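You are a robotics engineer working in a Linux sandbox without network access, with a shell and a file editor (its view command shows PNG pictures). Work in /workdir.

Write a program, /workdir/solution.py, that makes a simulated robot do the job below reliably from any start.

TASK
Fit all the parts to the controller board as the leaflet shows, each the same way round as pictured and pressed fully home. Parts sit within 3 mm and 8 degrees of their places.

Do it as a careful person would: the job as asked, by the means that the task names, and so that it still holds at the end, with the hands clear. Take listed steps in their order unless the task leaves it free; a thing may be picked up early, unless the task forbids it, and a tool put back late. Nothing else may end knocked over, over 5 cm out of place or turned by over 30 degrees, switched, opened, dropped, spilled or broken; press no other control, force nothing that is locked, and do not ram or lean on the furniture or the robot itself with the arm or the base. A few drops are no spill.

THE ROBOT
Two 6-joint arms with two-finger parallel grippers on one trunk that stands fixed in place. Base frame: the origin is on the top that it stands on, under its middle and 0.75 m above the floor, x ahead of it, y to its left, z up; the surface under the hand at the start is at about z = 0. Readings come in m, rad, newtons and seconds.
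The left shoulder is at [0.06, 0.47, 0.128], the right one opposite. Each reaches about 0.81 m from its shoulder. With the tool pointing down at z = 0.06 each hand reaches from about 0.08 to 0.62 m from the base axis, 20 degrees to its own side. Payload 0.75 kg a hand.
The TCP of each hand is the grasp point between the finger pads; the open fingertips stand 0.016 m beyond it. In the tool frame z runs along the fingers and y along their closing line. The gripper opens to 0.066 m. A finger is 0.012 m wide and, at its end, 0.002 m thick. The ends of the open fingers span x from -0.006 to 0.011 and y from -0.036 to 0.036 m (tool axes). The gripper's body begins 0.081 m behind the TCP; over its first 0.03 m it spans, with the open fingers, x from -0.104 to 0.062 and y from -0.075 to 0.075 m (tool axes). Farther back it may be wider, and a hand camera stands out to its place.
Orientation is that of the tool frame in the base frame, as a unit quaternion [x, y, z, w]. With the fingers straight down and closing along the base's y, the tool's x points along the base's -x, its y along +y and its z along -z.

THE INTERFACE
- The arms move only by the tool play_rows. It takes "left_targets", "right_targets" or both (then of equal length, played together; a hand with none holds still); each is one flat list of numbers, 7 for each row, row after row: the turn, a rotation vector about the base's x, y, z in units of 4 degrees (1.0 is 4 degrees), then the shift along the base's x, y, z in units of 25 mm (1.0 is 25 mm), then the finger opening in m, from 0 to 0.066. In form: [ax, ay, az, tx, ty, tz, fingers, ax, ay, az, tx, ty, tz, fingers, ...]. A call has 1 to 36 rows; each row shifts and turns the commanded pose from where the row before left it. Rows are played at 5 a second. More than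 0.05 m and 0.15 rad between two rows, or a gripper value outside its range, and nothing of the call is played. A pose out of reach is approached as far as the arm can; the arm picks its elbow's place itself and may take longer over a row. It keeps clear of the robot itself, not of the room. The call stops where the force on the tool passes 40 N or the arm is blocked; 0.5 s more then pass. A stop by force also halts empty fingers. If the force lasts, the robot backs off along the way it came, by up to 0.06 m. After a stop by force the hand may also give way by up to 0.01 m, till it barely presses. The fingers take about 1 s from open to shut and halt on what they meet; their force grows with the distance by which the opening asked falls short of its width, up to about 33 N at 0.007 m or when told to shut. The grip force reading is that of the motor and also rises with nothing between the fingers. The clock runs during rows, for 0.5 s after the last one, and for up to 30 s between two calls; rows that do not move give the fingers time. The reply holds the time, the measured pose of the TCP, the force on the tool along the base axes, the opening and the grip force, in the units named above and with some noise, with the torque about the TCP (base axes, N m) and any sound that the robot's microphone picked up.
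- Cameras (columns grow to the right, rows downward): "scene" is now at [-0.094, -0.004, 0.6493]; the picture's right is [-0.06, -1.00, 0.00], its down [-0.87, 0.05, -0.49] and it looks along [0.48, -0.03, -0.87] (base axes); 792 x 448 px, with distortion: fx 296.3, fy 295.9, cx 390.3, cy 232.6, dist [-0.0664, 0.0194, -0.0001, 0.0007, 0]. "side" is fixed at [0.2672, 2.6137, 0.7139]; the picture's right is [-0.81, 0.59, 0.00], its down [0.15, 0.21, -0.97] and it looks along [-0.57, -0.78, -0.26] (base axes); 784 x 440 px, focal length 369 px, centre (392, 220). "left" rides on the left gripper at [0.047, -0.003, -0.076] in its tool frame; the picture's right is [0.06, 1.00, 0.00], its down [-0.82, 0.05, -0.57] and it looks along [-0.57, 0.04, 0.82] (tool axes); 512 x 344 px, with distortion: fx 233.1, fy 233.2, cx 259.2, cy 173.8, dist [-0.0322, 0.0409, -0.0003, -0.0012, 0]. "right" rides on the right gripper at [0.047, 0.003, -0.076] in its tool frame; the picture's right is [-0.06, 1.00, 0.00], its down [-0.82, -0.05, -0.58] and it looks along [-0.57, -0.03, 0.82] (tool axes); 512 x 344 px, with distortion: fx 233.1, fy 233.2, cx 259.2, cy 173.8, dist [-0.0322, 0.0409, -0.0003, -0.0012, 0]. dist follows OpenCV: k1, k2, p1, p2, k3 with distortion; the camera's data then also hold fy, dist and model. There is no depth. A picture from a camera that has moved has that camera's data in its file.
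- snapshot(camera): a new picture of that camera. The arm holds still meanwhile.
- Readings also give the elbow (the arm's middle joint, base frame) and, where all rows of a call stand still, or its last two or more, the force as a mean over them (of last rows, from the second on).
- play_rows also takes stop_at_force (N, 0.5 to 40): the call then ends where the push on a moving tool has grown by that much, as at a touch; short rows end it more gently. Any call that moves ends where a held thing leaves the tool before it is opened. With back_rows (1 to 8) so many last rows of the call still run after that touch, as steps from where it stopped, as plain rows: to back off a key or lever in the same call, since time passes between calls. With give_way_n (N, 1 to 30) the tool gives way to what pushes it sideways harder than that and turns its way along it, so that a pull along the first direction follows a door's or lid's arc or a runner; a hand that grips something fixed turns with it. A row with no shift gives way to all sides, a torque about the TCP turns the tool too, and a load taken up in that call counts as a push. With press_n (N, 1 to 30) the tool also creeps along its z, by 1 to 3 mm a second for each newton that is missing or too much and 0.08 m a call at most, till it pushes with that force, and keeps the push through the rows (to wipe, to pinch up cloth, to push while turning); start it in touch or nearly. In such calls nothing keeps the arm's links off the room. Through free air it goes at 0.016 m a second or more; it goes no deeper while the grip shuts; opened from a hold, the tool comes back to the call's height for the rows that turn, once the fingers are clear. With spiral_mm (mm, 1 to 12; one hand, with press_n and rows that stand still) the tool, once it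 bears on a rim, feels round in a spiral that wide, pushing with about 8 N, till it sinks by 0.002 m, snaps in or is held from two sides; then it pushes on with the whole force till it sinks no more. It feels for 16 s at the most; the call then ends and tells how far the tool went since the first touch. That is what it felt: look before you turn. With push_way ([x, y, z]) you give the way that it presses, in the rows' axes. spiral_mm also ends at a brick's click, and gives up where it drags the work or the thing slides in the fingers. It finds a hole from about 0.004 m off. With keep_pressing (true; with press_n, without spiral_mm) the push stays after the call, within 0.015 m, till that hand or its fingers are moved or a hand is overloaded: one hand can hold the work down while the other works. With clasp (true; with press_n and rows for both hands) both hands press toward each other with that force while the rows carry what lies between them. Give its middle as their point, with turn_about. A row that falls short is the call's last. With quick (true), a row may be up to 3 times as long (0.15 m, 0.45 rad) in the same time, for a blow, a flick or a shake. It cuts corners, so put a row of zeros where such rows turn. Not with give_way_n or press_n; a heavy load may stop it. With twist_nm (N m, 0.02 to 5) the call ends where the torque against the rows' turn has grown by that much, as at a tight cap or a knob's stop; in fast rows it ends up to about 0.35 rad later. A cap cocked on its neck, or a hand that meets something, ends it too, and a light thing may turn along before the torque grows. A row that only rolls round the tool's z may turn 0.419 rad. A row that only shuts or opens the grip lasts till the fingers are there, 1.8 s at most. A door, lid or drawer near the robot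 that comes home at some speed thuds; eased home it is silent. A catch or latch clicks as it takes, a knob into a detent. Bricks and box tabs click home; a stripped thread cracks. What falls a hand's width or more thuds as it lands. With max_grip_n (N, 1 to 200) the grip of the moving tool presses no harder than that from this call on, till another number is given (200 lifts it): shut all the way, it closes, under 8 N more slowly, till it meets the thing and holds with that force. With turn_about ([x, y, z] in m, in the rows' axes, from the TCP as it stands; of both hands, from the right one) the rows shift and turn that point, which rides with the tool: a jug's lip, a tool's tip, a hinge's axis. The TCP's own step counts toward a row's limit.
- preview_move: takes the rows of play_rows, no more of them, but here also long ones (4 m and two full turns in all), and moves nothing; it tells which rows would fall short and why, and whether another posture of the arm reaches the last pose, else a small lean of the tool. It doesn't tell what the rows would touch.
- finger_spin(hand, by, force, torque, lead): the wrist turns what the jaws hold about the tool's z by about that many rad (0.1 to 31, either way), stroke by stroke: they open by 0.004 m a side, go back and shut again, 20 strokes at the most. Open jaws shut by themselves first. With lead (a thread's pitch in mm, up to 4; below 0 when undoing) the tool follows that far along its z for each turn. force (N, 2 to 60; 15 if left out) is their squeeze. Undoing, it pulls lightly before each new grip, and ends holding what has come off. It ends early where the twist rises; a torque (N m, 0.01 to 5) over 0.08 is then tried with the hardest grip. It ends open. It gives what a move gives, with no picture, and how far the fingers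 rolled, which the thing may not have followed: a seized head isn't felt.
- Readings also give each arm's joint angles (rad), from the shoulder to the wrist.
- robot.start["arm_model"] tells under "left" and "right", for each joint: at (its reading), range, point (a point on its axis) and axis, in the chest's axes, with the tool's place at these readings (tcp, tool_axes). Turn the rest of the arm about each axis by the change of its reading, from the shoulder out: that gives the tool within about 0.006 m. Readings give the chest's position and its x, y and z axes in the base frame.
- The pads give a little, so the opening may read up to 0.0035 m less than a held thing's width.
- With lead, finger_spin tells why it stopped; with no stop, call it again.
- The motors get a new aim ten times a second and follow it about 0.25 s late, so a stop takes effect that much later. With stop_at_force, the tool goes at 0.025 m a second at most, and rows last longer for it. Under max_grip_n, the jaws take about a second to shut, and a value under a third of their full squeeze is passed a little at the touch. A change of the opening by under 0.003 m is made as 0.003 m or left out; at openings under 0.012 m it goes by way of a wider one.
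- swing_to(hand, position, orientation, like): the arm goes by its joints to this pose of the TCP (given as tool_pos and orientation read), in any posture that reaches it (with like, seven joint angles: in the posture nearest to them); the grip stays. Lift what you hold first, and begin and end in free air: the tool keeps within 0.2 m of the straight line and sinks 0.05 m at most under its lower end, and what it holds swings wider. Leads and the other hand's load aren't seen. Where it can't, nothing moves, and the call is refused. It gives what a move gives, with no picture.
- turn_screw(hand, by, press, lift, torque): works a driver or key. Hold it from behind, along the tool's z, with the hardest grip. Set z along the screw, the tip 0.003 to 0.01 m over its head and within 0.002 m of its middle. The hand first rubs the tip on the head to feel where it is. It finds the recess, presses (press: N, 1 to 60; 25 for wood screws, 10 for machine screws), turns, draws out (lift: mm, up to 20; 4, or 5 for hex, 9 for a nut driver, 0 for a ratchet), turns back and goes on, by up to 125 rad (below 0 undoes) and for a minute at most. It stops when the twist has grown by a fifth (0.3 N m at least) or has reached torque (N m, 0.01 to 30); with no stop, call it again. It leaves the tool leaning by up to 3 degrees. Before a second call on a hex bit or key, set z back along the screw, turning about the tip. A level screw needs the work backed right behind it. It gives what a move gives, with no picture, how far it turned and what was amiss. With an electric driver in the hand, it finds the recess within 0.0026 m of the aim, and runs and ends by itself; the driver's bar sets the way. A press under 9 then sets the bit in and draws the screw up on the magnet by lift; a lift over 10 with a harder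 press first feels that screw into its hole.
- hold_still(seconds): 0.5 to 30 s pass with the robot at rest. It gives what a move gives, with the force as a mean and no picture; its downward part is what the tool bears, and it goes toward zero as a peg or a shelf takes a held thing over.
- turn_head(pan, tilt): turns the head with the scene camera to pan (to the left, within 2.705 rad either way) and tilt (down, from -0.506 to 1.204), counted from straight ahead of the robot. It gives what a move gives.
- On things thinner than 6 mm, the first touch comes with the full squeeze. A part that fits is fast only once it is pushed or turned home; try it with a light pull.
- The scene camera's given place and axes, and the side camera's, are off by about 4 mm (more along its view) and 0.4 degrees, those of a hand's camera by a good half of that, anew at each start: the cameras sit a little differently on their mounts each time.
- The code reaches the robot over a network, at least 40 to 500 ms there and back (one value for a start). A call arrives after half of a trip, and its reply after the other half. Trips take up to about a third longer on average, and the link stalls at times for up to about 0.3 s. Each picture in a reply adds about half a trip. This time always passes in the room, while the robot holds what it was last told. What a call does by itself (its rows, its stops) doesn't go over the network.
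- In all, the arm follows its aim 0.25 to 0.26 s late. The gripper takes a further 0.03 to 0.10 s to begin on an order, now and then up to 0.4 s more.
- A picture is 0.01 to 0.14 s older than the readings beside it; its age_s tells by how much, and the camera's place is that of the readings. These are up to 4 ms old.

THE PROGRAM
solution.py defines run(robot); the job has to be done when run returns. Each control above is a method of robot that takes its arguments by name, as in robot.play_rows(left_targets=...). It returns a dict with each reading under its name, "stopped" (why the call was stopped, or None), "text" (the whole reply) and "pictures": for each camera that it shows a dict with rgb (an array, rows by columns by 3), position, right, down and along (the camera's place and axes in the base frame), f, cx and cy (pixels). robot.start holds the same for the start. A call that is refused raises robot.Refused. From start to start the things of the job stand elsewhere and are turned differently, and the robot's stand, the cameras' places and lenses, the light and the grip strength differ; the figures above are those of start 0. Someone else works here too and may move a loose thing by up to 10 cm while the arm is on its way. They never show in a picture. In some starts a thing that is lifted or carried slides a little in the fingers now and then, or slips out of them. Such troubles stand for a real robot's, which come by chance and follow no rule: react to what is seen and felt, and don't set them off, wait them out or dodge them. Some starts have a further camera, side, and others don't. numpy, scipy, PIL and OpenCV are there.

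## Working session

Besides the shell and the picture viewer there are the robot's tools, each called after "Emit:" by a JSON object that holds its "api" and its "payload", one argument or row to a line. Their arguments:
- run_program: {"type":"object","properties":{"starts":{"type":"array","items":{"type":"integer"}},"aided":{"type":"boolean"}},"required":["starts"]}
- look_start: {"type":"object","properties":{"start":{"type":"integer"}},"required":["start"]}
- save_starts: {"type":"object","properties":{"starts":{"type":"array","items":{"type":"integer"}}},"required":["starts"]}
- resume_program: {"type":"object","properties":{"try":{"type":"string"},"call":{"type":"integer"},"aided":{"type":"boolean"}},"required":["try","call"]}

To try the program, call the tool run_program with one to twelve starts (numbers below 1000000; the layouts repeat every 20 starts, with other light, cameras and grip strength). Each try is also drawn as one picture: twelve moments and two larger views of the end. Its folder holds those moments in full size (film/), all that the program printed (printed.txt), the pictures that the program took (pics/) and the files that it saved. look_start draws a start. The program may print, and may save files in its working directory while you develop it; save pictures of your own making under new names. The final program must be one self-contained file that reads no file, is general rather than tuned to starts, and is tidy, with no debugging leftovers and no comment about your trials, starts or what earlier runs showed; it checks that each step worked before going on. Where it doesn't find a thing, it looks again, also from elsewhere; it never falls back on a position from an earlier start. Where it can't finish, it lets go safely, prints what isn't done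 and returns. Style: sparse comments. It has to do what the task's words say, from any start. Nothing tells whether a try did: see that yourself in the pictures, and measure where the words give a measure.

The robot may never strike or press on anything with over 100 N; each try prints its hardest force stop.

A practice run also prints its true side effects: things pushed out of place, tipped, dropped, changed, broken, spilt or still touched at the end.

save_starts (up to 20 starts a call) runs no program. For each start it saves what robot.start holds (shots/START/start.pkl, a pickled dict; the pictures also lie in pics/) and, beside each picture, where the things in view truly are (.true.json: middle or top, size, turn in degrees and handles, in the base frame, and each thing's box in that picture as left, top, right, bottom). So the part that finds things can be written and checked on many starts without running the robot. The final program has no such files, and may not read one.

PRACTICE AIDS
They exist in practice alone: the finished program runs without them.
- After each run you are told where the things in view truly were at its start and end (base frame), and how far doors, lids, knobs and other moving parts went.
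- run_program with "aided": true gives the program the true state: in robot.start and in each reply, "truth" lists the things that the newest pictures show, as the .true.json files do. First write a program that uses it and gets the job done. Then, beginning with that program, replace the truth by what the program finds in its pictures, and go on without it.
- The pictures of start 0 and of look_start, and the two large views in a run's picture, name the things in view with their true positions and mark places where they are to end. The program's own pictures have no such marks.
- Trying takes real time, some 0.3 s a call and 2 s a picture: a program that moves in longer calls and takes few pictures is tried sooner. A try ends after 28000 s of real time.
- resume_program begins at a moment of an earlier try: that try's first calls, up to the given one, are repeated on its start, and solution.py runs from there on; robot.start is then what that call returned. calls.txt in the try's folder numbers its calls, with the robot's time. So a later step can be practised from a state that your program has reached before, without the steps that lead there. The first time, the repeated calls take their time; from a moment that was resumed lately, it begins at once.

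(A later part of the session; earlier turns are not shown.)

```bash
cd /workdir; sed -n 521,1000p solution.py
```

```text
    green = shown & (g - r > 0.25) & (g - b > 0.15)
    plain = shown & ~blue & ~green
    best = (-np.inf, None)
    u, v = np.meshgrid(np.arange(-70, 71) * cell, np.arange(-70, 71) * cell)
    for yaw in range(-30, 31, 3):
        x, y = np.abs(apply(rot(EZ, -yaw), np.stack([u, v, u], -1))[..., :2]).transpose(2, 0, 1)
        board, plate = (x < 90) & (y < 61), (x < 100) & (y < 70)
        mat, rim = (x < 290) & (y < 105), (x < 320) & (y < 135)
        mat, rim = 1.0 * (mat & ~plate), 1.0 * (rim & ~mat)
        score = sum(cv2.filter2D(found.astype(np.float32), -1, weights.astype(np.float32), borderType=0)
                    for found, weights in ((blue, mat - rim - board), (green, 3 * board - 2 * mat), (plain, -mat)))
        k = score.argmax()
        if score.flat[k] > best[0]:
            best = score.flat[k], rot(EZ, -yaw) @ shift(-X.flat[k], -Y.flat[k])
    return best[1]


# ---------------------------------------------------------------- the arms

class Trouble(Exception):
    """A step didn't work out."""


SETBACKS = (Trouble, ValueError, IndexError)  # a picture that shows next to nothing may also break a fit
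SHOULDER = dict(left=np.array([60, 470, 128.0]), right=np.array([60, -470, 128.0]))
AXES = np.array([EZ, EY, EY, EZ, EY, EZ])
LINKS = np.array([(0, 0, 0), (59.5, 0, 300), (0, 0, 300), (0, 0, 0), (0, 0, 0), (0, 0, 199.7)])
LOWEST = np.array([-3.05, -1.815, 0.035, -3.05, -1.83, -3.05])
HIGHEST = np.array([3.05, 1.22, 3.107, 3.05, 2.2, 3.05])


def forward(side, q):
    """The tool's pose in the base frame, and its turn and shift for a turn of each joint."""
    R, p, axes, points = np.eye(3), SHOULDER[side], [], []
    for axis, angle, link in zip(AXES, q, LINKS):
        axes.append(R @ axis)
        points.append(p)
        R = R @ turn(axis * angle)
        p = p + R @ link
    return pose(R, p), np.c_[axes, np.cross(axes, p - np.array(points))].T


def inverse(side, T):
    """Joint angles for a pose in the base frame, with the elbow up and the wrist bent down."""
    w = T[:3, 3] - LINKS[5, 2] * T[:3, 2] - SHOULDER[side]
    upper, fore, kink = norm(LINKS[1]), LINKS[2, 2], np.arctan2(LINKS[1, 0], LINKS[1, 2])
    c = (w @ w - upper ** 2 - fore ** 2) / (2 * upper * fore)
    if abs(c) > 1:
        return None
    bend, waist = np.arccos(c), np.arctan2(w[1], w[0])
    lean = np.arctan2(norm(w[:2]), w[2]) - np.arctan2(fore * np.sin(bend), upper + fore * np.cos(bend)) - kink
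    M = (turn(EZ * waist) @ turn(EY * (lean + bend + kink))).T @ T[:3, :3]
    return np.array([waist, lean, bend + kink, np.arctan2(M[1, 2], M[0, 2]),
                     np.arccos(M[2, 2].clip(-1, 1)), np.arctan2(M[2, 1], -M[2, 0])])


# The finger on the tool's +y side, with y counted from half the opening.
TIP = np.array([3.3, 0, 15.8])
WEDGE = np.array([(-1.55, 0.1, 15.8), (8.2, 0.1, 15.8), (8.2, 1.9, 15.8), (-23.6, 6.15, -45), (15.35, 17.7, -20),
                  (-29.5, 7.8, -62), (22, 32, -52), (-25, 36, -62), (26, 5, -45)])
KNUCKLE = np.array([(x, y, z) for y in (7, 32) for x, z in ((28, -50), (32, -54), (33.5, -59), (33, -70), (-27, -70))])
OUTLINE = [(3, 0, np.linspace(0, 0.95, 16)), (0, 1, np.linspace(0.25, 0.75, 4)), (2, 4, np.linspace(0.06, 1, 10))]


def both_fingers(points, opening):
    return [(points + EY * opening / 2) * (1, s, 1) for s in (-1, 1)]


def hide_fingers(view, mount, opening):
    covered = np.zeros_like(view.clear)
    for points in both_fingers(WEDGE, opening) + both_fingers(KNUCKLE, opening):
        hull = cv2.convexHull(np.rint(view.pixel(apply(inv(mount), points))).astype(np.int32))
        cv2.fillConvexPoly(covered, hull, 1)
    view.clear = view.clear & (1 - cv2.dilate(covered, np.ones((3, 3), np.uint8)))


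def measure_mount(views, opening, nominal):
    """Where the camera sits on the gripper, from the fingers' outline.

    Dark things behind the fingers mislead, so the views are blended, with a leaning to the brighter.
    """
    view, blend = views[0], np.quantile([v.rgb.mean(2) for v in views], 0.7, axis=0).astype(np.float32)
    P = np.vstack([WEDGE[a] + t[:, None] * (WEDGE[b] - WEDGE[a]) for a, b, t in OUTLINE])
    Q = np.vstack([WEDGE[a] + (t[:, None] - 0.001) * (WEDGE[b] - WEDGE[a]) for a, b, t in OUTLINE])
    mount, prior = nominal, stiffness(0.2, 2.0)
    for reach in (24, 18, 12, 7, 4, 3, 3):
        H, g = prior.copy(), prior @ gap(nominal, mount)
        steps = np.arange(-reach - 2, reach + 2.1, 0.5)
        for s, p, q in zip((-1, 1), both_fingers(P, opening), both_fingers(Q, opening)):
            c = apply(inv(mount), p)
            uv = view.pixel(c)
            outward = s * unit(view.pixel(apply(inv(mount), q)) - uv) @ [[0, 1], [-1, 0]]
            grey = view.sample(uv[:, None] + outward[:, None] * steps[:, None], blend)
            dark = np.minimum.accumulate(grey[:, ::-1], axis=1)[:, ::-1] ** 0.5
            rise = (dark[:, 4:] - dark[:, :-4]) * (grey[:, :-4] < np.median(grey[:, 0]) + 40)
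            n, k = np.arange(len(p)), rise[:, 2:-2].argmax(1) + 2
            peak = np.stack([(grey[n, k + j + 4] - grey[n, k + j]).clip(1e-3) for j in range(-2, 3)], 1)
            miss = steps[k + 2] + peak @ np.arange(-1, 1.1, 0.5) / peak.sum(1)
            w = (rise[n, k] > 0.8) * view.shows(uv) / (1 + (miss / (0.4 * reach)) ** 2) / (0.2 * reach) ** 2
            m = outward * view.f / c[:, 2:]
            slope = np.c_[m, -np.sum(m * c[:, :2], 1) / c[:, 2]] @ mount[:3, :3].T
            J = np.c_[np.cross(slope, p - mount[:3, 3]), -slope]
            H += J.T @ (J * w[:, None])
            g += J.T @ (w * miss)
        mount = nudge(mount, np.linalg.solve(H, g))
    return mount


class Rig:
    """Where the robot stands and how its joints misread, learned from located pictures."""
    SPREAD = np.r_[[2.5 * DEG] * 6, [0.25 * DEG] * 3, [0.7] * 3, [0.7] * 3, [0.3 * DEG] * 2]

    def __init__(self):
        self.first = rot(EZ, 90) @ shift(-330)
        self.spread = np.r_[0.1 * DEG, 0.1 * DEG, 20 * DEG, 150, 150, 1.0, self.SPREAD, self.SPREAD]
        self.x = np.zeros(len(self.spread))
        self.covariance = np.diag(self.spread ** 2)
        self.sightings = []

    @staticmethod
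    def slots(side):
        return 6 + len(Rig.SPREAD) * (side == "right") + np.arange(len(Rig.SPREAD))

    @property
    def stand(self):
        """The base frame as seen from the board."""
        return nudge(self.first, self.x[:6])

    def model(self, side, q):
        """The tool's true pose for joint readings q, and how it depends on the unknowns."""
        slots, stand = self.slots(side), self.stand
        x = self.x[slots]
        load = forward(side, q)[1][5, 1:3] / 200 + (2.2, 1.0)
        T, J = forward(side, q + x[:6] + np.r_[0, x[15:] * load, 0, 0, 0])
        T = stand @ shift(*x[12:15]) @ T @ pose(turn(x[6:9]), x[9:12])
        A, B = np.kron(np.eye(2), stand[:3, :3]), np.kron(np.eye(2), T[:3, :3])
        D = np.zeros((6, len(self.x)))
        D[:, :6] = np.eye(6)
        D[3:, :3] = np.cross(np.eye(3), T[:3, 3] - stand[:3, 3]).T
        D[:, slots] = np.c_[A @ J, B, A[:, 3:], A @ J[:, 1:3] * load]
        return T, D

    def learn(self, side, q, T, information):
        noise = np.linalg.inv(information + stiffness(20, 200)) + np.linalg.inv(stiffness(0.15, 0.6))
        self.sightings.append([side, q, T, np.linalg.inv(noise)])
        self.sightings = self.sightings[:20] + self.sightings[20:][-60:]
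        for _ in range(3 if len(self.sightings) < 12 else 1):
            H, g = np.diag(self.spread ** -2.0), -self.x / self.spread ** 2
            for s, angles, seen, W in self.sightings:
                at, D = self.model(s, angles)
                miss = gap(seen, at)
                w = 1 if len(self.sightings) < 12 else 1 / (1 + miss @ W @ miss / 30)
                H += w * D.T @ W @ D
                g += w * D.T @ W @ miss
            self.covariance = np.linalg.inv(H)
            self.x += self.covariance @ g

    def doubt(self, side, q):
        D = self.model(side, q)[1]
        return D @ self.covariance @ D.T + np.linalg.inv(stiffness(0.2, 0.9))


def hand_pose(point, yaw, lean):
    """The tool with its fingertips' middle at a point.

    At yaw 0 the camera is on the robot's side; a positive lean tips the hand toward the camera.
    """
    return shift(*point) @ rot(EZ, 90 + yaw) @ rot(EY, 180 - lean) @ shift(*-TIP)


def band(side, q):
    """How far each joint's aim has to lead it before it slides."""
    reach = abs(forward(side, q)[1][5, 1]) / 500
    return np.array([1.5 + reach, 1.0 + 13 * reach ** 2, 5, 3.0, 3.2, 2.3]) / 1000


def between(side, a, b, ease=False):
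    """Joint angles from a to b, near enough to each other for a row each."""
    J = np.stack([forward(side, a + t * (b - a))[1] @ (b - a) for t in (0, 0.25, 0.5, 0.75, 1)])
    angle, length = np.linalg.norm(J[:, :3], axis=1).max(), np.linalg.norm(J[:, 3:], axis=1).max()
    n = int(max(angle / 0.115, length / 33)) + 1
    ts = list(np.arange(1, n) / n)
    if ease:
        ts += [1 - left / length for left in (17, 9, 4.5, 2, 0.7) if left < 0.7 * length / n]
    return [a + t * (b - a) for t in ts + [1]]


class Hand:
    """One arm with its gripper and camera."""
    SAG = np.array([0, 0.9, 0.9, 0, 0, 0])
    SPRING = np.array([43, 265, 227, 10.4, 37, 10.4]) * 1000

    def __init__(self, robot, rig, side):
        self.robot, self.rig, self.side = robot, rig, side
        self.opening, self.heard, self.stopped = 66.0, "", None
        self.lag, self.drift, self.seen_at = np.zeros((3, 6))
        self.note(robot.start)
        self.first_views = [View(robot.start["pictures"][side])]
        self.mount = self.nominal_mount = inv(forward(side, self.q)[0]) @ self.first_views[0].T

    def note(self, reply):
        side = self.side
        a, s = reply[side + "_joint angles"], 1 if side == "right" else -1
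        q = np.array([s * a[0], a[1], a[3], s * a[4], a[5], s * a[6]])
        read = pose(Rotation.from_quat(reply[side + "_orientation"]).as_matrix(),
                    1000 * np.array(reply[side + "_tool_pos"]))
        T, J = forward(side, q)
        A = J.T * np.array([1000, 1000, 1000, 10, 10, 10]) ** 2
        self.q = q + np.linalg.solve(A @ J + np.eye(6) * 1600 ** 2, A @ gap(read, T))
        self.width = 1000 * reply[side + "_opening"]

    def pose_at(self, q):
        near = np.exp(-np.sum((q - self.seen_at) ** 2) / 0.5 ** 2)
        return nudge(self.rig.model(self.side, q)[0], near * self.drift)

    @property
    def tool(self):
        return self.pose_at(self.q)

    def rough_angles(self, T):
        q = inverse(self.side, inv(self.rig.stand) @ T)
        return None if q is None else q - self.rig.x[self.rig.slots(self.side)[:6]]

    def angles(self, T):
        """The joint readings at which the tool truly has the pose T, or None."""
        q = self.rough_angles(T)
        for _ in range(3):
            if q is not None:
                q = inverse(self.side, forward(self.side, q)[0] @ inv(self.pose_at(q)) @ T)
        return q

    def slopes(self, point):
        """Turn and shift of a point that rides with the tool, for a turn of each joint."""
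        J = np.kron(np.eye(2), self.rig.stand[:3, :3]) @ forward(self.side, self.q)[1]
        J[3:] += np.cross(J[:3].T, point - self.tool[:3, 3]).T
        return J

    def send(self, steps):
        """Play turns and shifts in the base frame. The robot rounds each shift to 0.1 mm."""
        steps = np.array(steps, float)
        steps[:, 3:] = np.diff(np.cumsum(steps[:, 3:], 0).round(1), axis=0, prepend=0)
        rows = np.c_[steps / np.repeat([4 * DEG, 25], 3), np.full(len(steps), self.opening / 1000)]
        for first in range(0, len(rows), 36):
            try:
                reply = self.robot.play_rows(**{self.side + "_targets": rows[first:first + 36].ravel().tolist()})
            except self.robot.Refused as refusal:
                raise Trouble(f"the move was refused: {refusal}")
            self.note(reply)
            self.heard += "".join(line for line in reply["text"].splitlines() if line.startswith("heard"))
            self.stopped = reply["stopped"]
            if self.stopped:
                break

    def play(self, aims, opening=None):
        """Lead the arm's aim through joint angles, one to a row."""
        self.opening = self.opening if opening is None else opening
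        sag = self.SAG * band(self.side, self.q)
        poses = [forward(self.side, q - sag)[0] for q in [self.q + self.lag] + list(aims)]
        self.send([gap(B, A) for A, B in zip(poses, poses[1:])])

    def go(self, *goals, ease=True, opening=None):
        """Move through joint angles, with each joint's aim ahead of it by its friction."""
        start, q, lag, aims, travel = self.q, self.q, self.lag, [], np.zeros(6)
        for goal in goals:
            width = band(self.side, goal)
            moves = np.abs(goal - q) > 0.0005 + 0.2 * width
            ahead = np.where(moves, np.sign(goal - q) * width, lag.clip(-width, width))
            leg = between(self.side, q, goal, ease and goal is goals[-1])
            if np.abs(ahead - lag).max() > 0.004:
                aims.append((q + leg[0] + lag + ahead) / 2)
            aims += [a + ahead for a in leg]
            travel += np.abs(goal - q)
            q, lag = goal, ahead
        self.play(aims + aims[-1:], opening)
        moved, stuck = self.q - start, (aims[-1] - self.q).clip(-width, width)
        self.lag = np.where(travel > 0.025, lag, np.where(np.abs(moved) > 0.002, np.sign(moved) * width, stuck))
        if self.stopped:
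            self.lag = np.zeros(6)

    def near(self, T):
        """Joint angles for a pose close by. The shoulder's friction is large, so it isn't reversed for little."""
        q = self.angles(T)
        if q is None:
            raise Trouble("out of reach")
        d = q - self.q
        if d[1] * self.lag[1] <= 0 and abs(d[1]) < 0.009:
            J = self.slopes(apply(self.tool, TIP)) / np.array([0.6 * DEG] * 3 + [0.3, 0.3, 1.2])[:, None]
            free = [0, 2, 3, 4, 5]
            d[free], d[1] = d[free] + np.linalg.lstsq(J[:, free], J[:, 1] * d[1], rcond=None)[0], 0
        return self.q + d

    def miss(self, T):
        return gap(self.tool @ shift(*TIP), T @ shift(*TIP))

    def reach(self, T, flat=1.0, height=2.0, degrees=1.0, tries=3):
        """Bring the fingertips to a pose close by, within some millimetres sideways and in height."""
        for _ in range(tries):
            self.go(self.near(T))
            miss = self.miss(T)
            if self.stopped or (norm(miss[3:5]) < flat and abs(miss[5]) < height and norm(miss[:3]) < degrees * DEG):
                break

    def grip(self, opening):
        self.play([self.q + self.lag], opening)

    def lean_on(self, point, force):
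        """Aim beyond what the tool touches, by as much as the joints yield to a downward force there."""
        start, goal = self.q + self.lag, self.q - force * self.slopes(point)[5] / self.SPRING
        goal[1] += band(self.side, self.q)[1] * (force > 0)
        self.play([start + t * (goal - start) for t in (0.4, 0.75, 1, 1)])
        self.lag = np.zeros(6) if self.stopped else goal - self.q

    def peck(self, q, beyond):
        """Rise a little, set all joints but the shoulder to q, and let the shoulder alone come down.

        The other joints come from the same side each time and then stick, so a miss repeats itself.
        """
        width, way = band(self.side, q), np.array([1, 0, 1, 1, -1, 1])
        down = -1 / forward(self.side, q)[1][5, 1]
        back, ahead, rest = q - way * (1.6 * width + 0.002), q + way * width, q + (0, 0, width[2], 0, 0, 0)
        top = min(q[1] - 8 * down, self.q[1] - 3 * down)
        steps = [(self.q, self.q[1] - width[1]), (self.q, top - width[1]), (back, top - width[1]),
                 (back, top - width[1]), ((q + ahead) / 2, top), (ahead, top), (ahead, top), (rest, top + width[1])]
        depths = (-4, -1, beyond / 3, 0.7 * beyond, beyond, beyond)
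        steps += [(rest, q[1] + width[1] + down * d) for d in depths if d <= beyond]
        aims = [np.r_[others[0], shoulder, others[2:]] for others, shoulder in steps]
        self.play(aims)
        self.lag = np.zeros(6) if self.stopped else aims[-1] - self.q

    def look(self, bodies, fixed):
        """Take a picture and place its camera by the things of known place in it."""
        view = View(self.robot.snapshot(camera=self.side)["pictures"][self.side])
        if len(self.first_views) < 8 and self.width > 65:
            self.first_views.append(view)
            self.mount = measure_mount(self.first_views, self.width, self.nominal_mount)
        hide_fingers(view, self.mount, self.width)
        T, doubt = self.rig.model(self.side, self.q)[0], self.rig.doubt(self.side, self.q)
        spread = np.sqrt(np.diag(doubt))
        pixels = 300 * (norm(spread[:3]) + norm(spread[3:]) / 150)
        view.T = T @ self.mount
        if norm(spread[3:]) > 60:
            T = find_kit(view) @ T
            view.T, doubt = T @ self.mount, np.linalg.inv(stiffness(4, 25))
        fit = locate(view, bodies, fixed, T, np.linalg.inv(doubt), int(min(pixels, 25)))
        view.located = fit.quality > 0.35 and fit.support > 25
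        if view.located:
            self.rig.learn(self.side, self.q, fit.T, fit.information)
            self.seen_at, self.drift = self.q, gap(fit.T, self.rig.model(self.side, self.q)[0])
        view.T = self.tool @ self.mount
        return view


# ---------------------------------------------------------------- the room

def block(xs, ys, zs, spacing):
    """Points on the faces of a box."""
    axes = [np.linspace(a, b, int(abs(b - a) / spacing) + 2) for a, b in (xs, ys, zs)]
    P = np.stack(np.meshgrid(*axes), -1).reshape(-1, 3)
    return P[((P == P.min(0)) | (P == P.max(0))).sum(1) > 1]


FINGER = np.array([(x, y, TIP[2] - s) for s in (0, 3, 7, 12, 18, 26, 36, 48, 62, 76)
                   for x in np.linspace(-1.6 - 0.37 * s, 8.2 + 0.3 * s, 3 + (s > 10) + (s > 30))
                   for y in (0.1 + 0.09 * s, min(1.9 + 0.44 * s, 34))])
PALM = np.vstack([block((-23, 23), (-72, 72), (-113, -74), 16), block((30, 62), (-15, 15), (-105, -74), 16),
                  block((-106, -60), (-24, 24), (-140, -101), 17), block((-122, -121), (-24, 24), (-130, -118), 20),
                  block((-30, 30), (-36, 36), (-235, -130), 40)])
SHEET = Shape([box("silk", 0, 150, 420, 294, -3, 0), box("shadow", 0, 1.5, 420, 3, -3, 0),
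               mark("grey", 128, 49.5, 100, 71, 0), mark("pcb", 128, 49.5, 91, 62, 0.04)], 5)
SHEET_LEAN = rot(EX, 63)
TRUNK = Shape([rod("black", 0, 0, 70, 0, 700), rod("black", 0, 0, 130, 0, 40)]
              + [rod("black", x, y, 220, 0, 110) for x, y, _ in SHOULDER.values()], 100)


class Part:
    def __init__(self, name, T):
        self.name, self.shape, self.T, self.place = name, SHAPES[name], T, None
        self.known, self.handled, self.troubles, self.higher = True, False, 0, 0

    @property
    def middle(self):
        return apply(self.T, self.shape.centre)


class Room:
    """What is known to stand where."""

    def __init__(self, rig):
        self.rig, self.board, self.parts = rig, np.eye(4), []
        self.leaflet = shift(0, 125) @ SHEET_LEAN

    def bodies(self):
        return [(KIT, np.eye(4)), (BOARD, self.board)] + [(part.shape, part.T) for part in self.parts]

    def number(self, part):
        return 2 + self.parts.index(part)

    def on_board(self):
        return [1] + [self.number(part) for part in self.parts if part.place]

    def move_board(self, T):
        for part in self.parts:
            if part.place:
                part.T = T @ inv(self.board) @ part.T
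        self.board = T

    def floor(self, P, margin=0):
        """The height of the table, the mat or the board under points, or within a margin of them."""
        on = np.abs(apply(inv(self.board), P)[..., :2] - (0, 0.9)) - margin
        return np.select([(on < (91, 62)).all(-1), (on < (100, 70)).all(-1),
                          (np.abs(P[..., :2] - (0, 0.9)) - margin < (291, 106)).all(-1)], [PCB, 13.3, MAT], 0.0)

    def levels(self, spot):
        """The heights at which a part near a spot may rest."""
        found = set(self.floor(spot + 9 * FACES))
        if any(norm(spot[:2] - holder[1:]) < 22 for holder in HOLDERS):
            found |= {MAT + 4, RIM}
        return found | {PCB + 9} if PCB in found else found


class Obstacles:
    """The room as boxes, to tell how freely a hand stands among them."""

    def __init__(self, room, but=None):
        self.room, stand = room, room.rig.stand
        boxes = [(shift(0, 0, -50), (2000, 2000, 50)), (shift(0, 0.9), (290, 105, MAT))]
        boxes += [(T @ shift(*mid), half) for shape, T in room.bodies()[:2] for mid, half in zip(shape.mid, shape.half)
                  if half[2] > 0.7 and half[0] < 200]
        boxes += [(part.T @ shift(*part.shape.centre), part.shape.size / 2) for part in room.parts if part is not but]
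        boxes += [(room.leaflet @ shift(0, 148, -50), (215, 150, 52)),
                  (shift(600), (205, 250, 90)), (shift(-600), (210, 250, 25)),
                  (stand, (30, 30, 700)), (stand, (60, 60, 40))]
        boxes += [(stand @ shift(*at[:2]), (105, 105, 90)) for at in SHOULDER.values()]
        backs = np.array([inv(T) for T, _ in boxes], np.float32)
        self.R, self.t = backs[:, :3, :3].transpose(1, 0, 2).reshape(-1, 3), backs[:, :3, 3].T.reshape(-1, 1)
        self.half = np.array([half for _, half in boxes], np.float32).T.reshape(-1, 1)

    def distances(self, P):
        out = (np.abs(self.R @ P.T.astype(np.float32) + self.t) - self.half).reshape(3, -1, len(P))
        return np.sqrt((np.maximum(out, 0) ** 2).sum(0))

    def leeway(self, T, opening, side, q, load=None, spare=0):
        """The least gap to the room, as a share of the gap that each bit of the arm ought to keep."""
        fingers = np.vstack(both_fingers(FINGER, opening))
        P = apply(T, np.vstack([fingers, PALM] + ([] if load is None else [load])))
        wrist = apply(T, -LINKS[5])
        elbow = apply(self.room.rig.stand, SHOULDER[side] + turn(EZ * q[0]) @ turn(EY * q[1]) @ LINKS[1])
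        gaps = self.distances(np.vstack([P, wrist + np.arange(0, 1.1, 0.25)[:, None] * (elbow - wrist)]))
        gaps[:2, :len(fingers)] += 3 * (fingers[:, 2] > 5)
        gaps = gaps.min(0)
        wanted = np.r_[2.5 + 0.08 * (TIP[2] - fingers[:, 2]), np.full(len(P) - len(fingers), 12)] + spare
        return min((gaps[:-5] / wanted).min(), (gaps[-5:].min() - 45) / 20)


# ---------------------------------------------------------------- planning

HOLDS = {  # for a grip along the part's x and along its y: its middle and its width
    "processor": (((0, 0, 2.9), 44), ((0, 0, 3.2), 18.4)), "driver": (((0, 0, 4.5), 20.2), ((1, 0, 11), 12.8)),
    "relay": (((0, 0, 12), 19.9), ((0, 0, 12), 15.5)), "red fuse": (((0, 0, 7), 19), ((0, 0, 9.3), 4)),
    "blue fuse": (((0, 0, 7), 19), ((0, 0, 9.3), 4)), "terminal": (((0, 0, 8), 21.1), ((0, 0, 8), 13.5)),
    "power": (((0, 0, 8), 11), ((0, 0, 8), 13.5)), "knob": (((0, 0, 9), 17), ((0, 0, 9), 17))}
SLANTS = [s * a for a in (20, 42, 48, 66, 90, 114, 132, 138, 160) for s in (-1, 1)] + [0, 180]
SLOPES = {("processor", 2): 13.7, ("processor", 3): 13.7, ("driver", 0): 3, ("driver", 1): 30.7,
          ("driver", 2): 4.8, ("driver", 3): 4.8}
UPRIGHT, OVERTURNED = 5, 4
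LOW_PARTS = ("processor", "red fuse", "blue fuse")


class Grasp:
    """A way to hold a part: the fingers close along one of its axes and slant about that axis.

    Where room is short they open with less slack or take the part higher up.
    """

    def __init__(self, name, axis, sign, slant, slack=10, rise=0):
        shape = SHAPES[name]
        self.middle, self.width = HOLDS[name][axis] if axis < 2 else (shape.centre, shape.size[2])
        self.name, self.axis, self.sign, self.key = name, axis, sign, (axis, sign, slant, slack, rise)
        y, z = sign * np.eye(3)[axis], -turn(np.eye(3)[axis] * slant * DEG) @ (EZ if axis < 2 else EY)
        self.tool = pose(np.c_[np.cross(y, z), y, z], self.middle + (2 - rise) * z) @ shift(*-TIP)
```

```bash
cd /workdir; sed -n 1001,1480p solution.py
```

```text
        self.rights_it = "fuse" in name and axis == 1
        self.opening = self.width + slack + 2.5 * (name == "driver" and axis == 1) + 6 * self.rights_it
        self.tips = np.vstack(both_fingers(FINGER[:6], self.opening))
        self.least_height = 0.3 if "fuse" in name else 2.0
        self.straight = axis < 2 and slant == 0 and rise == 0 and not ("fuse" in name and axis == 0)
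        self.drawback = 0.07 * (10 - slack) + 0.12 * rise + 0.6 * (axis == 2)

    def holds(self, width):
        return -3.5 < width - self.width < 3

    def at(self, T, room, margin=0):
        """The tool's pose for a part at T, raised where the fingertips would meet the floor."""
        if self.rights_it and T[2, 2] > 0.8:
            T = T @ rot(EX, -np.arctan2(T[2, 1], T[2, 2]) / DEG)
        tool = T @ self.tool
        tips = apply(tool, self.tips)
        return lifted(tool, max(0, (room.floor(tips, margin) + self.least_height - tips[:, 2]).max()))

    def cost(self, hand, T, obstacles):
        """How unwelcome this grasp of a part at T is. An edge beside the part may keep the fingers too high."""
        if T[2, :3] @ self.tool[:3, 2] > -0.5:
            return np.inf
        tool = self.at(T, obstacles.room, 0.8)
        lowest = apply(tool, self.tips)[:, 2].min()
        top = apply(T, self.middle)[2] + 2.5 if self.name in LOW_PARTS else highest(SHAPES[self.name], T)
        if lowest > top - 1.5:
            return np.inf
        return effort(hand, tool, self.opening, obstacles) + self.drawback + 0.5 * max(0, lowest + 3.5 - top)


def resting(name, face):
    """The pose of a part that lies on one of its faces, with its middle over the origin."""
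    axis, angle = [(EY, 90), (EY, -90), (EX, -90), (EX, 90), (EX, 180), (EX, 0)][face]
    R = rot(axis, angle + np.sign(angle) * SLOPES.get((name, face), 0))
    x, y, _ = apply(R, SHAPES[name].centre)
    return shift(-x, -y, -apply(R, SHAPES[name].corners)[..., 2].min()) @ R


def highest(shape, T):
    return apply(T, shape.corners)[..., 2].max()


def face_down(T):
    return int((FACES @ T[2, :3]).argmin())


def joint_leeway(q):
    return min(((HIGHEST - q) / 0.3).min(), ((q - LOWEST) / 0.3).min(), (q[4] - 0.25) / 0.4,
               (q[2] - 0.42) / 0.3, (2.3 - abs(q[3])) / 0.4)


def effort(hand, T, opening, obstacles, spare=0):
    """How unwelcome a pose of the tool is."""
    slant = np.arccos(np.clip(-T[2, 2], -1, 1)) / DEG
    q = hand.rough_angles(T) if slant < 58 and abs(T[2, 1]) < 0.6 else None
    joints = -1 if q is None else joint_leeway(q)
    room = -1 if joints < 0.3 else obstacles.leeway(T, opening, hand.side, q, None, spare)
    if room < 0.2:
        return np.inf
    stretch = 0.25 * max(0, 1.6 - q[2]) ** 2 + 0.5 * max(0, q[2] - 2.2) ** 2
    across = max(0, np.sign(SHOULDER[hand.side][1]) * T[0, 3] - 100) / 400
    return 0.15 * (slant / 50) ** 2 + 1.5 * max(0, 1 - joints) ** 2 + 3 * max(0, 1 - room) ** 2 + stretch + across


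def free_spots(room, obstacles):
    """Bare bits of table between the robot and the mat."""
    spots = np.array([(room.rig.stand[0, 3] + x, -152, 0) for x in (-170, -75, 0, 75, 170)])
    gaps = obstacles.distances(spots + 8 * EZ)[2:].min(0)
    return spots[gaps >= min(32, gaps.max())]


def stopovers(room, obstacles, name, faces):
    """Poses in which a part may be left to be taken anew."""
    faces = {2, 3} if "fuse" in name else faces
    poses = [shift(*spot) @ rot(EZ, yaw) @ resting(name, face)
             for spot in free_spots(room, obstacles) for yaw in range(0, 360, 30) for face in faces]
    if "fuse" in name:  # it can't stand by itself, but it can in a terminal's empty holder
        poses += [shift(x, y, RIM) @ rot(EZ, yaw) for kind, x, y in HOLDERS if kind == "terminal"
                  and obstacles.distances(np.array([(x, y, RIM + 9)]))[2:].min() > 9 for yaw in (0, 180)]
    return poses


def way_out(room, obstacles, part):
    """The level shift that brings a part farthest from what is round it, or None if it is hemmed in."""
    level = room.floor(part.middle)
    P = apply(part.T, block(*zip(part.shape.low, part.shape.high), 4))
    P[:, 2] = level + 5

    def freedom(way):
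        gaps = [obstacles.distances(P + t * way)[1 + (level >= MAT):].min() for t in (0.25, 0.5, 0.75, 1)]
        return np.minimum(gaps, 15).sum() * (min(gaps[1:]) > 0) * (room.floor(P + way) == level).all()

    way = max((apply(rot(EZ, yaw), 20 * EX) for yaw in range(0, 360, 15)), key=freedom)
    return way if freedom(way) > 0 else None


class Plan:
    """The next grasp of a part and where it is to go: into its place, or to a stopover."""

    def __init__(self, room, hands, part, place, shunned=()):
        name, obstacles = part.name, Obstacles(room, part)

        def efforts(T, ways, only=lambda grasp: True):
            return np.array([grasp.cost(hand, T, obstacles) if only(grasp) else np.inf for hand, grasp in ways])

        def all_ways(axes, *room_savers):
            return [(hand, Grasp(name, axis, sign, slant, *room_savers))
                    for hand in hands for axis in axes for sign in (-1, 1) for slant in SLANTS]

        ways = all_ways((0, 1))
        if efforts(part.T, ways).min() > 0.4 or shunned:
            axes, rises = (0, 1) + (2,) * (name != "processor"), (0,) + (4,) * (name not in LOW_PARTS)
            more = all_ways(axes[2:]) + [way for slack, rise in [(5, 0)] + [(s, r) for s in (5, 10) for r in rises[1:]]
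                                         for way in all_ways(axes, slack, rise)]
            costs = efforts(part.T, more)
            ways += [more[k] for k in np.argsort(costs)[:40] if costs[k] < np.inf]
        first = efforts(part.T, ways) + [1.5 * shunned.count((hand.side, grasp.key)) for hand, grasp in ways]
        goal = room.board @ seat(place)
        left = efforts(goal, ways, lambda grasp: grasp.straight)
        left += [0.3 * (name in ("processor", "driver") and grasp.axis == 1) for _, grasp in ways]
        goals = [None] * len(ways)
        if (first + left).min() > 1.2:
            faces = {face_down(part.T), UPRIGHT} | ({2, 3, OVERTURNED} if part.T[2, 2] < -0.3 else set())
            stops = stopovers(room, obstacles, name, faces)
            table = np.array([efforts(T, ways) for T in stops] + [np.full(len(ways), np.inf)])
            for _ in range(4):
                through = table + 1 + (table + left).min(1, keepdims=True)
                for k in np.flatnonzero(through.min(0) < left - 1e-9):
                    left[k], goals[k] = through[:, k].min(), stops[through[:, k].argmin()]
        k = (first + left).argmin()
        self.cost, (self.hand, self.grasp), self.stopover = (first + left)[k], ways[k], goals[k]


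# ---------------------------------------------------------------- finding the parts

def fit_part(room, part, views, T, prior, reaches, about=None, but=None):
    """Fit a part from the pose T on; the prior is about its middle unless another frame is given."""
    frame = pose(t=apply(T, part.shape.centre)) if about is None else about
    bodies = room.bodies()
    number = room.number(but or part) if (but or part) in room.parts else len(bodies)

    def fit_from(start, reaches):
        bodies[number:number + 1] = [(part.shape, start)]
        fit = Fit(views, bodies, [number], frame, prior, reaches, most=300)
        fit.T = fit.T @ inv(frame) @ start
        return fit

    fit = fit_from(T, reaches)
    if part.name == "terminal" and 0.2 < fit.quality < 0.6:  # its poles are alike, so the fit may be one pole off
        other = max((fit_from(fit.T @ shift(x), (3, 2, 2)) for x in (-5.08, 5.08)), key=lambda other: other.support)
        return other if other.support > 1.2 * fit.support else fit
    return fit


def laid_flat(room, name, T):
    """The nearest pose in which the part rests on a level floor."""
    middle, rest = apply(T, SHAPES[name].centre), resting(name, face_down(T))
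    M = T[:3, :3] @ rest[:3, :3].T
    yaw = np.arctan2(M[1, 0] - M[0, 1], M[0, 0] + M[1, 1]) / DEG
    return shift(*middle[:2], room.floor(middle)) @ rot(EZ, yaw) @ rest


def refine(room, part, views, reaches=(10, 7, 5, 3, 2), but=None):
    """Fit a loose part freely, then as lying flat if that suits the pictures as well."""
    fit = fit_part(room, part, views, part.T, stiffness(np.array([4, 4, 10]), np.array([5, 5, 1.5])), reaches, but=but)
    flat = laid_flat(room, part.name, fit.T)
    off = gap(flat @ shift(*part.shape.centre), fit.T @ shift(*part.shape.centre))
    if norm(off[:3]) < 9 * DEG and abs(off[5]) < 3:
        prior = stiffness(np.array([0.2, 0.2, 5]), np.array([3, 3, 0.3]))
        lying = fit_part(room, part, views, flat, prior, (4, 3, 2, 2), but=but)
        if lying.support > 0.85 * fit.support:
            lying.level = True
            return lying
    fit.level = False
    return fit


TONE = np.array([[1, 1, 1], [1.5, 0, -1.5], [-1, 2, -1]], np.float32).T / 3  # brightness and two hues
NOMINAL = np.log(PALETTE + 12) @ TONE
LOW = np.minimum(0.8 * NOMINAL, 1.15 * NOMINAL) - np.float32(0.015)
HIGH = np.maximum(0.8 * NOMINAL, 1.15 * NOMINAL) + np.float32(0.015)
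LOW[:, 0], HIGH[:, 0] = NOMINAL[:, 0] - 0.5, NOMINAL[:, 0] + 0.3
MAIN_COLOUR = {"processor": "navy", "relay": "orange", "driver": "red", "red fuse": "red", "blue fuse": "blue",
               "terminal": "green", "knob": "black", "power": "grey"}
LYING = dict(processor=(2, 3, 4, 5), driver=range(6), knob=(0, 4, 5))
OUTLINES = {name: Shape(shape.solids[(shape.half.prod(1) > 1.5) & (shape.material != MATERIAL["maroon"])], 9)
            for name, shape in SHAPES.items()}


def tones(view, room, uv):
    """Brightness and hues at pixels, as they would be under the palette's light."""
    if not hasattr(view, "light"):
        grid = np.mgrid[6:view.w:12, 6:view.h:12].reshape(2, -1).T.astype(float)
        hits, P = Hits(view, room.bodies(), grid), view.ground(grid, 0)
        close = (np.abs(P[:, :2] + (0, 40)) < (390, 165)).all(1)
        plain = view.shows(grid) & (hits.body >= 0) & (hits.material < 2) & close
        light = np.log(view.sample(grid) + 12) @ TONE - NOMINAL[hits.material]
        view.light = np.median(light[plain], 0) if plain.any() else np.zeros(3, np.float32)
    return np.log(view.sample(uv) + 12) @ TONE - view.light


class Patch:
    """A view drawn onto a level grid, with how much better a material explains each cell than the known room."""

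    def __init__(self, view, room, but, middle, half, cell, unknown=0.6):
        X, Y = np.meshgrid(*(np.arange(-round(h / cell), round(h / cell) + 1) * cell for h in half))
        self.P = middle + np.stack([X, Y, 0 * X], -1)
        local = apply(inv(view.T), self.P)
        self.view, self.uv = view, view.pixel(local)
        self.tone = tones(view, room, self.uv)
        self.noise = np.float32((0.12, 0.012, 0.012)) + np.exp(-self.tone[..., :1]) * np.float32((0, 2, 2))
        bodies = [body for body in room.bodies() if but is None or body[1] is not but.T]
        self.hits = h = Hits(view, bodies + [(SHEET, room.leaflet), (TRUNK, room.rig.stand)], self.uv)
        known = (h.body < len(bodies)) & (np.abs(view.ground(self.uv, 0)[..., 0]) < 405)
        self.shown = view.shows(self.uv) & (local[..., 2] > 20)
        near = np.ones((2 * round(1.7 / cell) + 1,) * 2)
        low, high = cv2.erode(self.lowest(h.material, h.up), near), cv2.dilate(HIGH[h.material], near)
        self.odd = np.where(known, self.misfit(low, high), np.float32(unknown))
        self.gains = {}

    @staticmethod
    def lowest(material, up):
        return LOW[material] - np.multiply.outer(1 - up.clip(0), np.float32((0.9, 0, 0)))

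    def misfit(self, low, high):
        out = np.sum((np.maximum(0, np.maximum(low - self.tone, self.tone - high)) / self.noise) ** 2, -1)
        return out / (out + 6)

    def unlike(self, material):
        return self.misfit(self.lowest(material, np.float32(0.3)), HIGH[material])

    def gain(self, material):
        if material not in self.gains:
            self.gains[material] = (self.shown * (self.odd - 0.7 * self.unlike(material))).astype(np.float32)
        return self.gains[material]

    def scores(self, shape, T, rim):
        """The gain from a body at each shift by up to rim cells."""
        h = Hits(self.view, [(shape, T)], self.uv[rim:-rim, rim:-rim])
        return sum(cv2.matchTemplate(self.gain(m), ((h.material == m) & (h.body == 0)).astype(np.float32), cv2.TM_CCORR)
                   for m in set(shape.material))

    def score(self, shape, T):
        """The gain from a body just there, and the number of cells that it covers."""
        h = Hits(self.view, [(shape, T)], self.uv)
        covered = (h.depth < self.hits.depth + 2) & (h.body == 0) & self.shown
        misfit = self.misfit(self.lowest(h.material, h.up), HIGH[h.material])
        return np.array([np.sum(covered * (self.odd - 0.7 * misfit)), covered.sum()])


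def clear_views(views, spot, most):
    """The views that show a spot largest."""
    around = spot + 9 * FACES
    size = [view.shows(view.project(around)).mean() ** 3 * unit(view.T[:3, 3] - spot)[2]
            / norm(view.T[:3, 3] - spot) ** 2 * (apply(inv(view.T), spot)[2] > 30) for view in views]
    return [views[k] for k in np.argsort(size)[::-1][:most] if size[k] > 0.2 * max(size)]


def identify(room, names, spot, views, but=None):
    """Which of the named parts lies near a spot, and how. but is that part, if the room already holds it."""
    rim, half = (18, 52) if "processor" in names else (12, 36)
    patches = [Patch(view, room, but, np.r_[spot[:2], room.floor(spot) + 7], (half, half), 1.0) for view in views]
    guesses = []
    for name in names:
        for face in LYING.get(name, (0, 3, 4, 5)):
            rest, options = resting(name, face), []
            for level in room.levels(spot):
                for yaw in range(0, 360, 360 if name == "knob" and face else 15):
                    T = shift(*spot[:2], level) @ rot(EZ, yaw) @ rest
                    _, top, _, at = cv2.minMaxLoc(sum(patch.scores(OUTLINES[name], T, rim) for patch in patches))
                    options.append((top, name, yaw, shift(*np.array(at) - rim) @ T))
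            for _ in range(2):
                if options:
                    best = max(options, key=lambda option: option[0])
                    guesses.append(best)
                    options = [option for option in options if abs(wrap(option[2] - best[2])) > 60]
    guesses.sort(key=lambda guess: -guess[0])
    starts = [(name, T) for top, name, _, T in guesses[:4] if top >= min(0.7 * guesses[0][0], guesses[0][0])]
    starts += [(but.name, but.T)] if but else []

    def rated(name, T):
        fit = refine(room, Part(name, T), views, (6, 5, 4, 3, 2), but)
        gain, area = sum(patch.score(SHAPES[name], fit.T) for patch in patches)
        fit.name, fit.share, fit.merit = name, gain / (area + 20), gain * (0.3 + fit.quality)
        fit.convincing = fit.quality > 0.3 and fit.share > 0.3
        return fit

    best = max((rated(*start) for start in starts), key=lambda fit: fit.merit)
    if best.quality < 0.42 and best.share > 0.12:  # it may lean on something
        for name, T in starts:
            middle, yaw = apply(T, SHAPES[name].centre), heading(T[:3, np.abs(T[2, :3]).argmin()])
            for axis in apply(rot(EZ, yaw), FACES[:4]):
                fit = rated(name, shift(*middle) @ rot(axis, 17) @ shift(*-middle) @ T)
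                best = fit if fit.merit > 1.05 * best.merit else best
    return best


def roughness(room, part, view, side):
    """How uneven a plug's front (-1) or back (1) looks, or None if it doesn't show. The screws are on the front."""
    wide = part.shape.high[0] - 1.6
    x, z = np.mgrid[-wide:wide:0.5, 4:12.2:0.5].reshape(2, -1)
    P = apply(part.T, np.c_[x, 0 * x + side * 6.8, z])
    uv = view.project(P)
    seen = view.shows(uv) & (Hits(view, room.bodies(), uv).body == room.number(part))
    if side * part.T[:3, 1] @ unit(view.T[:3, 3] - P[0]) < 0.3 or seen.mean() < 0.6:
        return None
    tone, trend = np.log(view.sample(uv[seen]) + 12), np.c_[np.ones_like(x), x, z, x * x, z * z][seen]
    return float(np.std(tone - trend @ np.linalg.lstsq(trend, tone, rcond=None)[0]))


STROKES = {"0": [(4, 0), (1, 2), (1, 8), (4, 10), (6, 10), (9, 8), (9, 2), (6, 0), (4, 0)],
           "1": [(1, 8), (5, 10), (5, 0), (1, 0), (9, 0)],
           "2": [(1, 8), (3, 10), (7, 10), (9, 8), (8, 6), (1, 0), (9, 0)],
           "5": [(8, 10), (2, 10), (1, 5), (6, 6), (9, 4), (8, 1), (5, 0), (1, 1)],
           "V": [(0, 10), (5, 0), (10, 10)]}
LABELS = {  # the letters on a part's top, their places and size, and how their ink differs from the ground
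    "relay": ("12V", (-5, -1.6, 4.5), (3.1, 4), -EX), "red fuse": ("10", (-1.3, 1.3), (2.1, 2.9), EY),
    "blue fuse": ("15", (-1.3, 1.3), (2.1, 2.9), EX)}


def read_label(part, view):
    """How well the lettering on a part matches as it is thought to stand, and turned half round."""
    letters, xs, size, ink = LABELS[part.name]
    half = np.array([xs[-1] + size[0] / 2 + 0.8, size[1] / 2 + 0.6])
    drawn = np.zeros(np.rint(40 * half[::-1]).astype(int), np.float32)
    for letter, x in zip(letters, xs):
        line = (np.array(STROKES[letter]) / 10 - 0.5) * size + (x, 0) + half
        cv2.polylines(drawn, [np.rint(20 * line).astype(np.int32)], False, 1, 17)
    drawn = cv2.GaussianBlur(drawn, (0, 0), 5)[::4, ::4]
    X, Y = np.meshgrid(*(np.arange(-h, h, 0.2) for h in half + (2, 1.5)))
    P = apply(part.T, np.stack([X, Y, 0 * X + part.shape.high[2]], -1))
    if part.T[:3, 2] @ unit(view.T[:3, 3] - P[0, 0]) < 0.4:
        return 0, 0
    seen = (np.log(view.sample(view.project(P)) + 12) @ ink).astype(np.float32)
    return [cv2.matchTemplate(image.copy(), drawn, cv2.TM_CCOEFF_NORMED).max() for image in (seen, seen[::-1, ::-1])]


def seems_reversed(room, part, view):
    """Whether a picture shows a part turned half round from how it is thought to stand."""
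    if part.name in LABELS:
        thought, turned = read_label(part, view)
        return turned > max(0.75, thought + 0.08)
    if part.name in ("processor", "driver"):
        thought, turned = (fit_part(room, part, [view], part.T @ rot(EZ, yaw), stiffness(1, 1), (4, 3, 2, 2)).support
                           for yaw in (0, 180))
        return turned > 1.2 * thought
    return False


def candidates(room, views, colour, most):
    """Spots where the views have something of a colour that the known room doesn't explain."""
    cell, found = 3.0, []
    total, seen = 0, 0.3
    for view in views:
        key = [part.T.tobytes() for part in room.parts]
        if getattr(view, "known", None) != key:
            view.known, view.patch = key, Patch(view, room, None, np.array([0, -30, 13.0]), (402, 231), cell, 0)
        patch = view.patch
        sight = view.T[:3, 3] - patch.P
        weight = patch.shown * (200 * unit(sight)[..., 2] / np.linalg.norm(sight, axis=-1)) ** 3
        total, seen = total + weight * patch.odd * (1 - patch.unlike(MATERIAL[colour])), seen + weight
    votes = cv2.GaussianBlur(total / seen, (0, 0), 4 / cell) * np.where(room.floor(patch.P) > MAT, 0.25, 1)
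    while len(found) < most and votes.max() > 0.03:
        found.append(patch.P.reshape(-1, 3)[votes.argmax()])
        votes[np.linalg.norm(patch.P - found[-1], axis=-1) < 17] = 0
    return found


def find_leaflet(room, views):
    """The leaflet's pose, by its dark pictures of the board and the blank paper round them."""
    dark = [(a, b) for a in (90, 115, 141, 166) for b in (25, 50, 74)]
    dark += [(-72, 58), (-55, 73), (-45, 48), (-20, 40), (-20, 66), (10, 33), (0, 55), (-170, 228), (-135, 225)]
    blank = [(a, b) for a in (58, 195) for b in (15, 45, 75)]
    blank += [(100, 5), (155, 5), (100, 97), (155, 97), (-88, 22), (-50, 15), (-88, 88), (20, 90), (-150, 262)]
    sign = np.r_[np.ones(len(dark)), -np.ones(len(blank))]
    spots = np.c_[dark + blank, 0 * sign]
    feet = np.mgrid[-220:221:8, 100:251:7, 0:1].reshape(3, -1).T
    turns = [rot(EZ, yaw) @ SHEET_LEAN for yaw in range(-21, 22, 3)]
    P = np.array([feet[:, None] + apply(T, spots) for T in turns]).reshape(-1, len(spots), 3)
    total, seen = 0, 0.5
    for view in views:
        r, g, b = np.log(view.rgb + 10).transpose(2, 0, 1)
        green = cv2.GaussianBlur((4 * (g - np.maximum(r, b))).clip(0, 1), (0, 0), 2.5)
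        uv = view.project(P).astype(np.float32)
        shown = view.shows(uv)
        total, seen = total + shown * view.sample(uv, green), seen + shown
    k = ((total / seen) @ sign).argmax()
    T = shift(*feet[k % len(feet)]) @ turns[k // len(feet)]
    bodies = room.bodies() + [(SHEET, T)]
    fit = Fit(clear_views(views, apply(T, (128, 50, 0)), 5), bodies, [len(bodies) - 1], T,
              stiffness(np.array([0.1, 0.1, 3]), np.array([8, 8, 0.2])), (9, 7, 5, 3, 2), most=250)
    return fit.T if fit.quality > 0.3 else T


# ---------------------------------------------------------------- seating a part

class Seating:
    """Feels a held part into its socket and presses it home.

    The arm scatters by about as much as the socket allows, so the part is set down lightly again
    and again, each time where the opening is likeliest to be, till it sinks.
    """
    SPOTS = np.mgrid[-3:3.01:0.1, -3:3.01:0.1].reshape(2, -1).T

    def __init__(self, job, hand, load, place):
        self.job, self.hand, self.load, self.place = job, hand, load, place
        self.depth, self.foot = DEPTH[load.part.name], shift(z=load.part.shape.low[2])
        self.bias, hand.heard = np.zeros(6), ""

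    @property
    def mouth(self):
        return lifted(self.job.room.board @ seat(self.place), self.depth)

    def offset(self):
        """Where the part's foot is, counted from the socket's mouth."""
        return gap(self.hand.tool @ self.load.G @ self.foot, self.mouth @ self.foot)[3:]

    def peck(self, aim, beyond, gain):
        hand = self.hand
        q = hand.angles(shift(*aim) @ self.mouth @ inv(self.load.G))
        if q is None:
            raise Trouble("out of reach")
        hand.peck(q + self.bias, beyond)
        self.load.check()
        at = self.offset()
        if at[2] > -0.5 or gain > 0.5:
            self.bias -= gain * (hand.q - q) * (1, 0, 1, 1, 1, 1)
        return at

    def take_bearings(self):
        """Rest the part on the rim, which tells its height, and measure the rest in a picture."""
        job, hand, load = self.job, self.hand, self.load
        aside = 2.4 * unit(hand.tool[:2, 1])
        aside *= np.sign(aside @ (self.mouth[:3, 3] - apply(job.rig.stand, SHOULDER[hand.side]))[:2])
        self.peck(aside, -4, 1)
        self.peck(aside, 6, 0.6)
        view = job.look(hand, load)
        job.find_board(view)
        T = lifted(hand.tool @ load.G, -self.offset()[2])
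        prior = stiffness(np.array([0.4, 1.5, 0.5]), np.array([1.5, 0.4, 1.5]), hand.tool[:3, :3])
        fit = fit_part(job.room, load.part, [view], T, prior + stiffness(90, np.array([99, 99, 0.1])), (4, 3, 2, 2),
                       pose(t=(T @ self.foot)[:3, 3]))
        load.G = inv(hand.tool) @ fit.T
        if fit.quality < 0.2:
            raise Trouble("has shifted in the fingers")

    def press(self):
        """Push harder and harder as long as the part is in the opening; tells if it went home."""
        hand = self.hand
        for force, least in ((10, 0.7), (14, 1.3), (18, 1.7), (22, 1.7), (26, 1.7), (30, 1.7), (34, 1.7)):
            hand.lean_on((hand.tool @ self.load.G)[:3, 3], force)
            sunk, aside = -self.offset()[2], norm(self.offset()[:2])
            if "snap" in hand.heard or sunk < least:
                return "snap" in hand.heard
            if hand.stopped or sunk > self.depth + 2 or aside > 2:
                break
        raise Trouble("doesn't latch")

    def run(self):
        spots = self.SPOTS
        for spread in (0.45, 0.6, 0.8):
            self.take_bearings()
            far = np.sum(spots ** 2, 1) / spread ** 2
            odds = np.exp(-far / 2) + 0.03 * np.exp(-far / 12)
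            for _ in range(11):
                chance = cv2.GaussianBlur(odds.reshape(61, 61), (0, 0), 6)
                at = self.peck(spots[chance.argmax()], 6, 0.4)
                if "snap" in self.hand.heard or (at[2] < -0.3 and self.press()):
                    return
                odds *= 1 - 0.9 * np.exp(-np.sum(((spots - at[:2]) / (0.55, 0.7)) ** 4, 1))
        raise Trouble("won't go in")


# ---------------------------------------------------------------- the job

SURVEY = [  # fingertips, yaw and lean for the right hand; the left one mirrors them
    ((40, -10, 190), 0, -15), ((50, 30, 120), 35, -12), ((70, 65, 130), -5, -15), ((60, -30, 110), -50, 10),
    ((30, -120, 90), 15, 25), ((150, -60, 110), -20, -20), ((170, 60, 120), 0, -15), ((280, 70, 120), -15, -12),
    ((290, -20, 120), 10, -20), ((260, -110, 100), 45, 5), ((200, -30, 100), -70, 15)]
NEAR_SURVEY = [((130, -170, 110), 90, -5), ((290, -150, 110), 90, -5), ((170, -170, 120), -90, 10),
```

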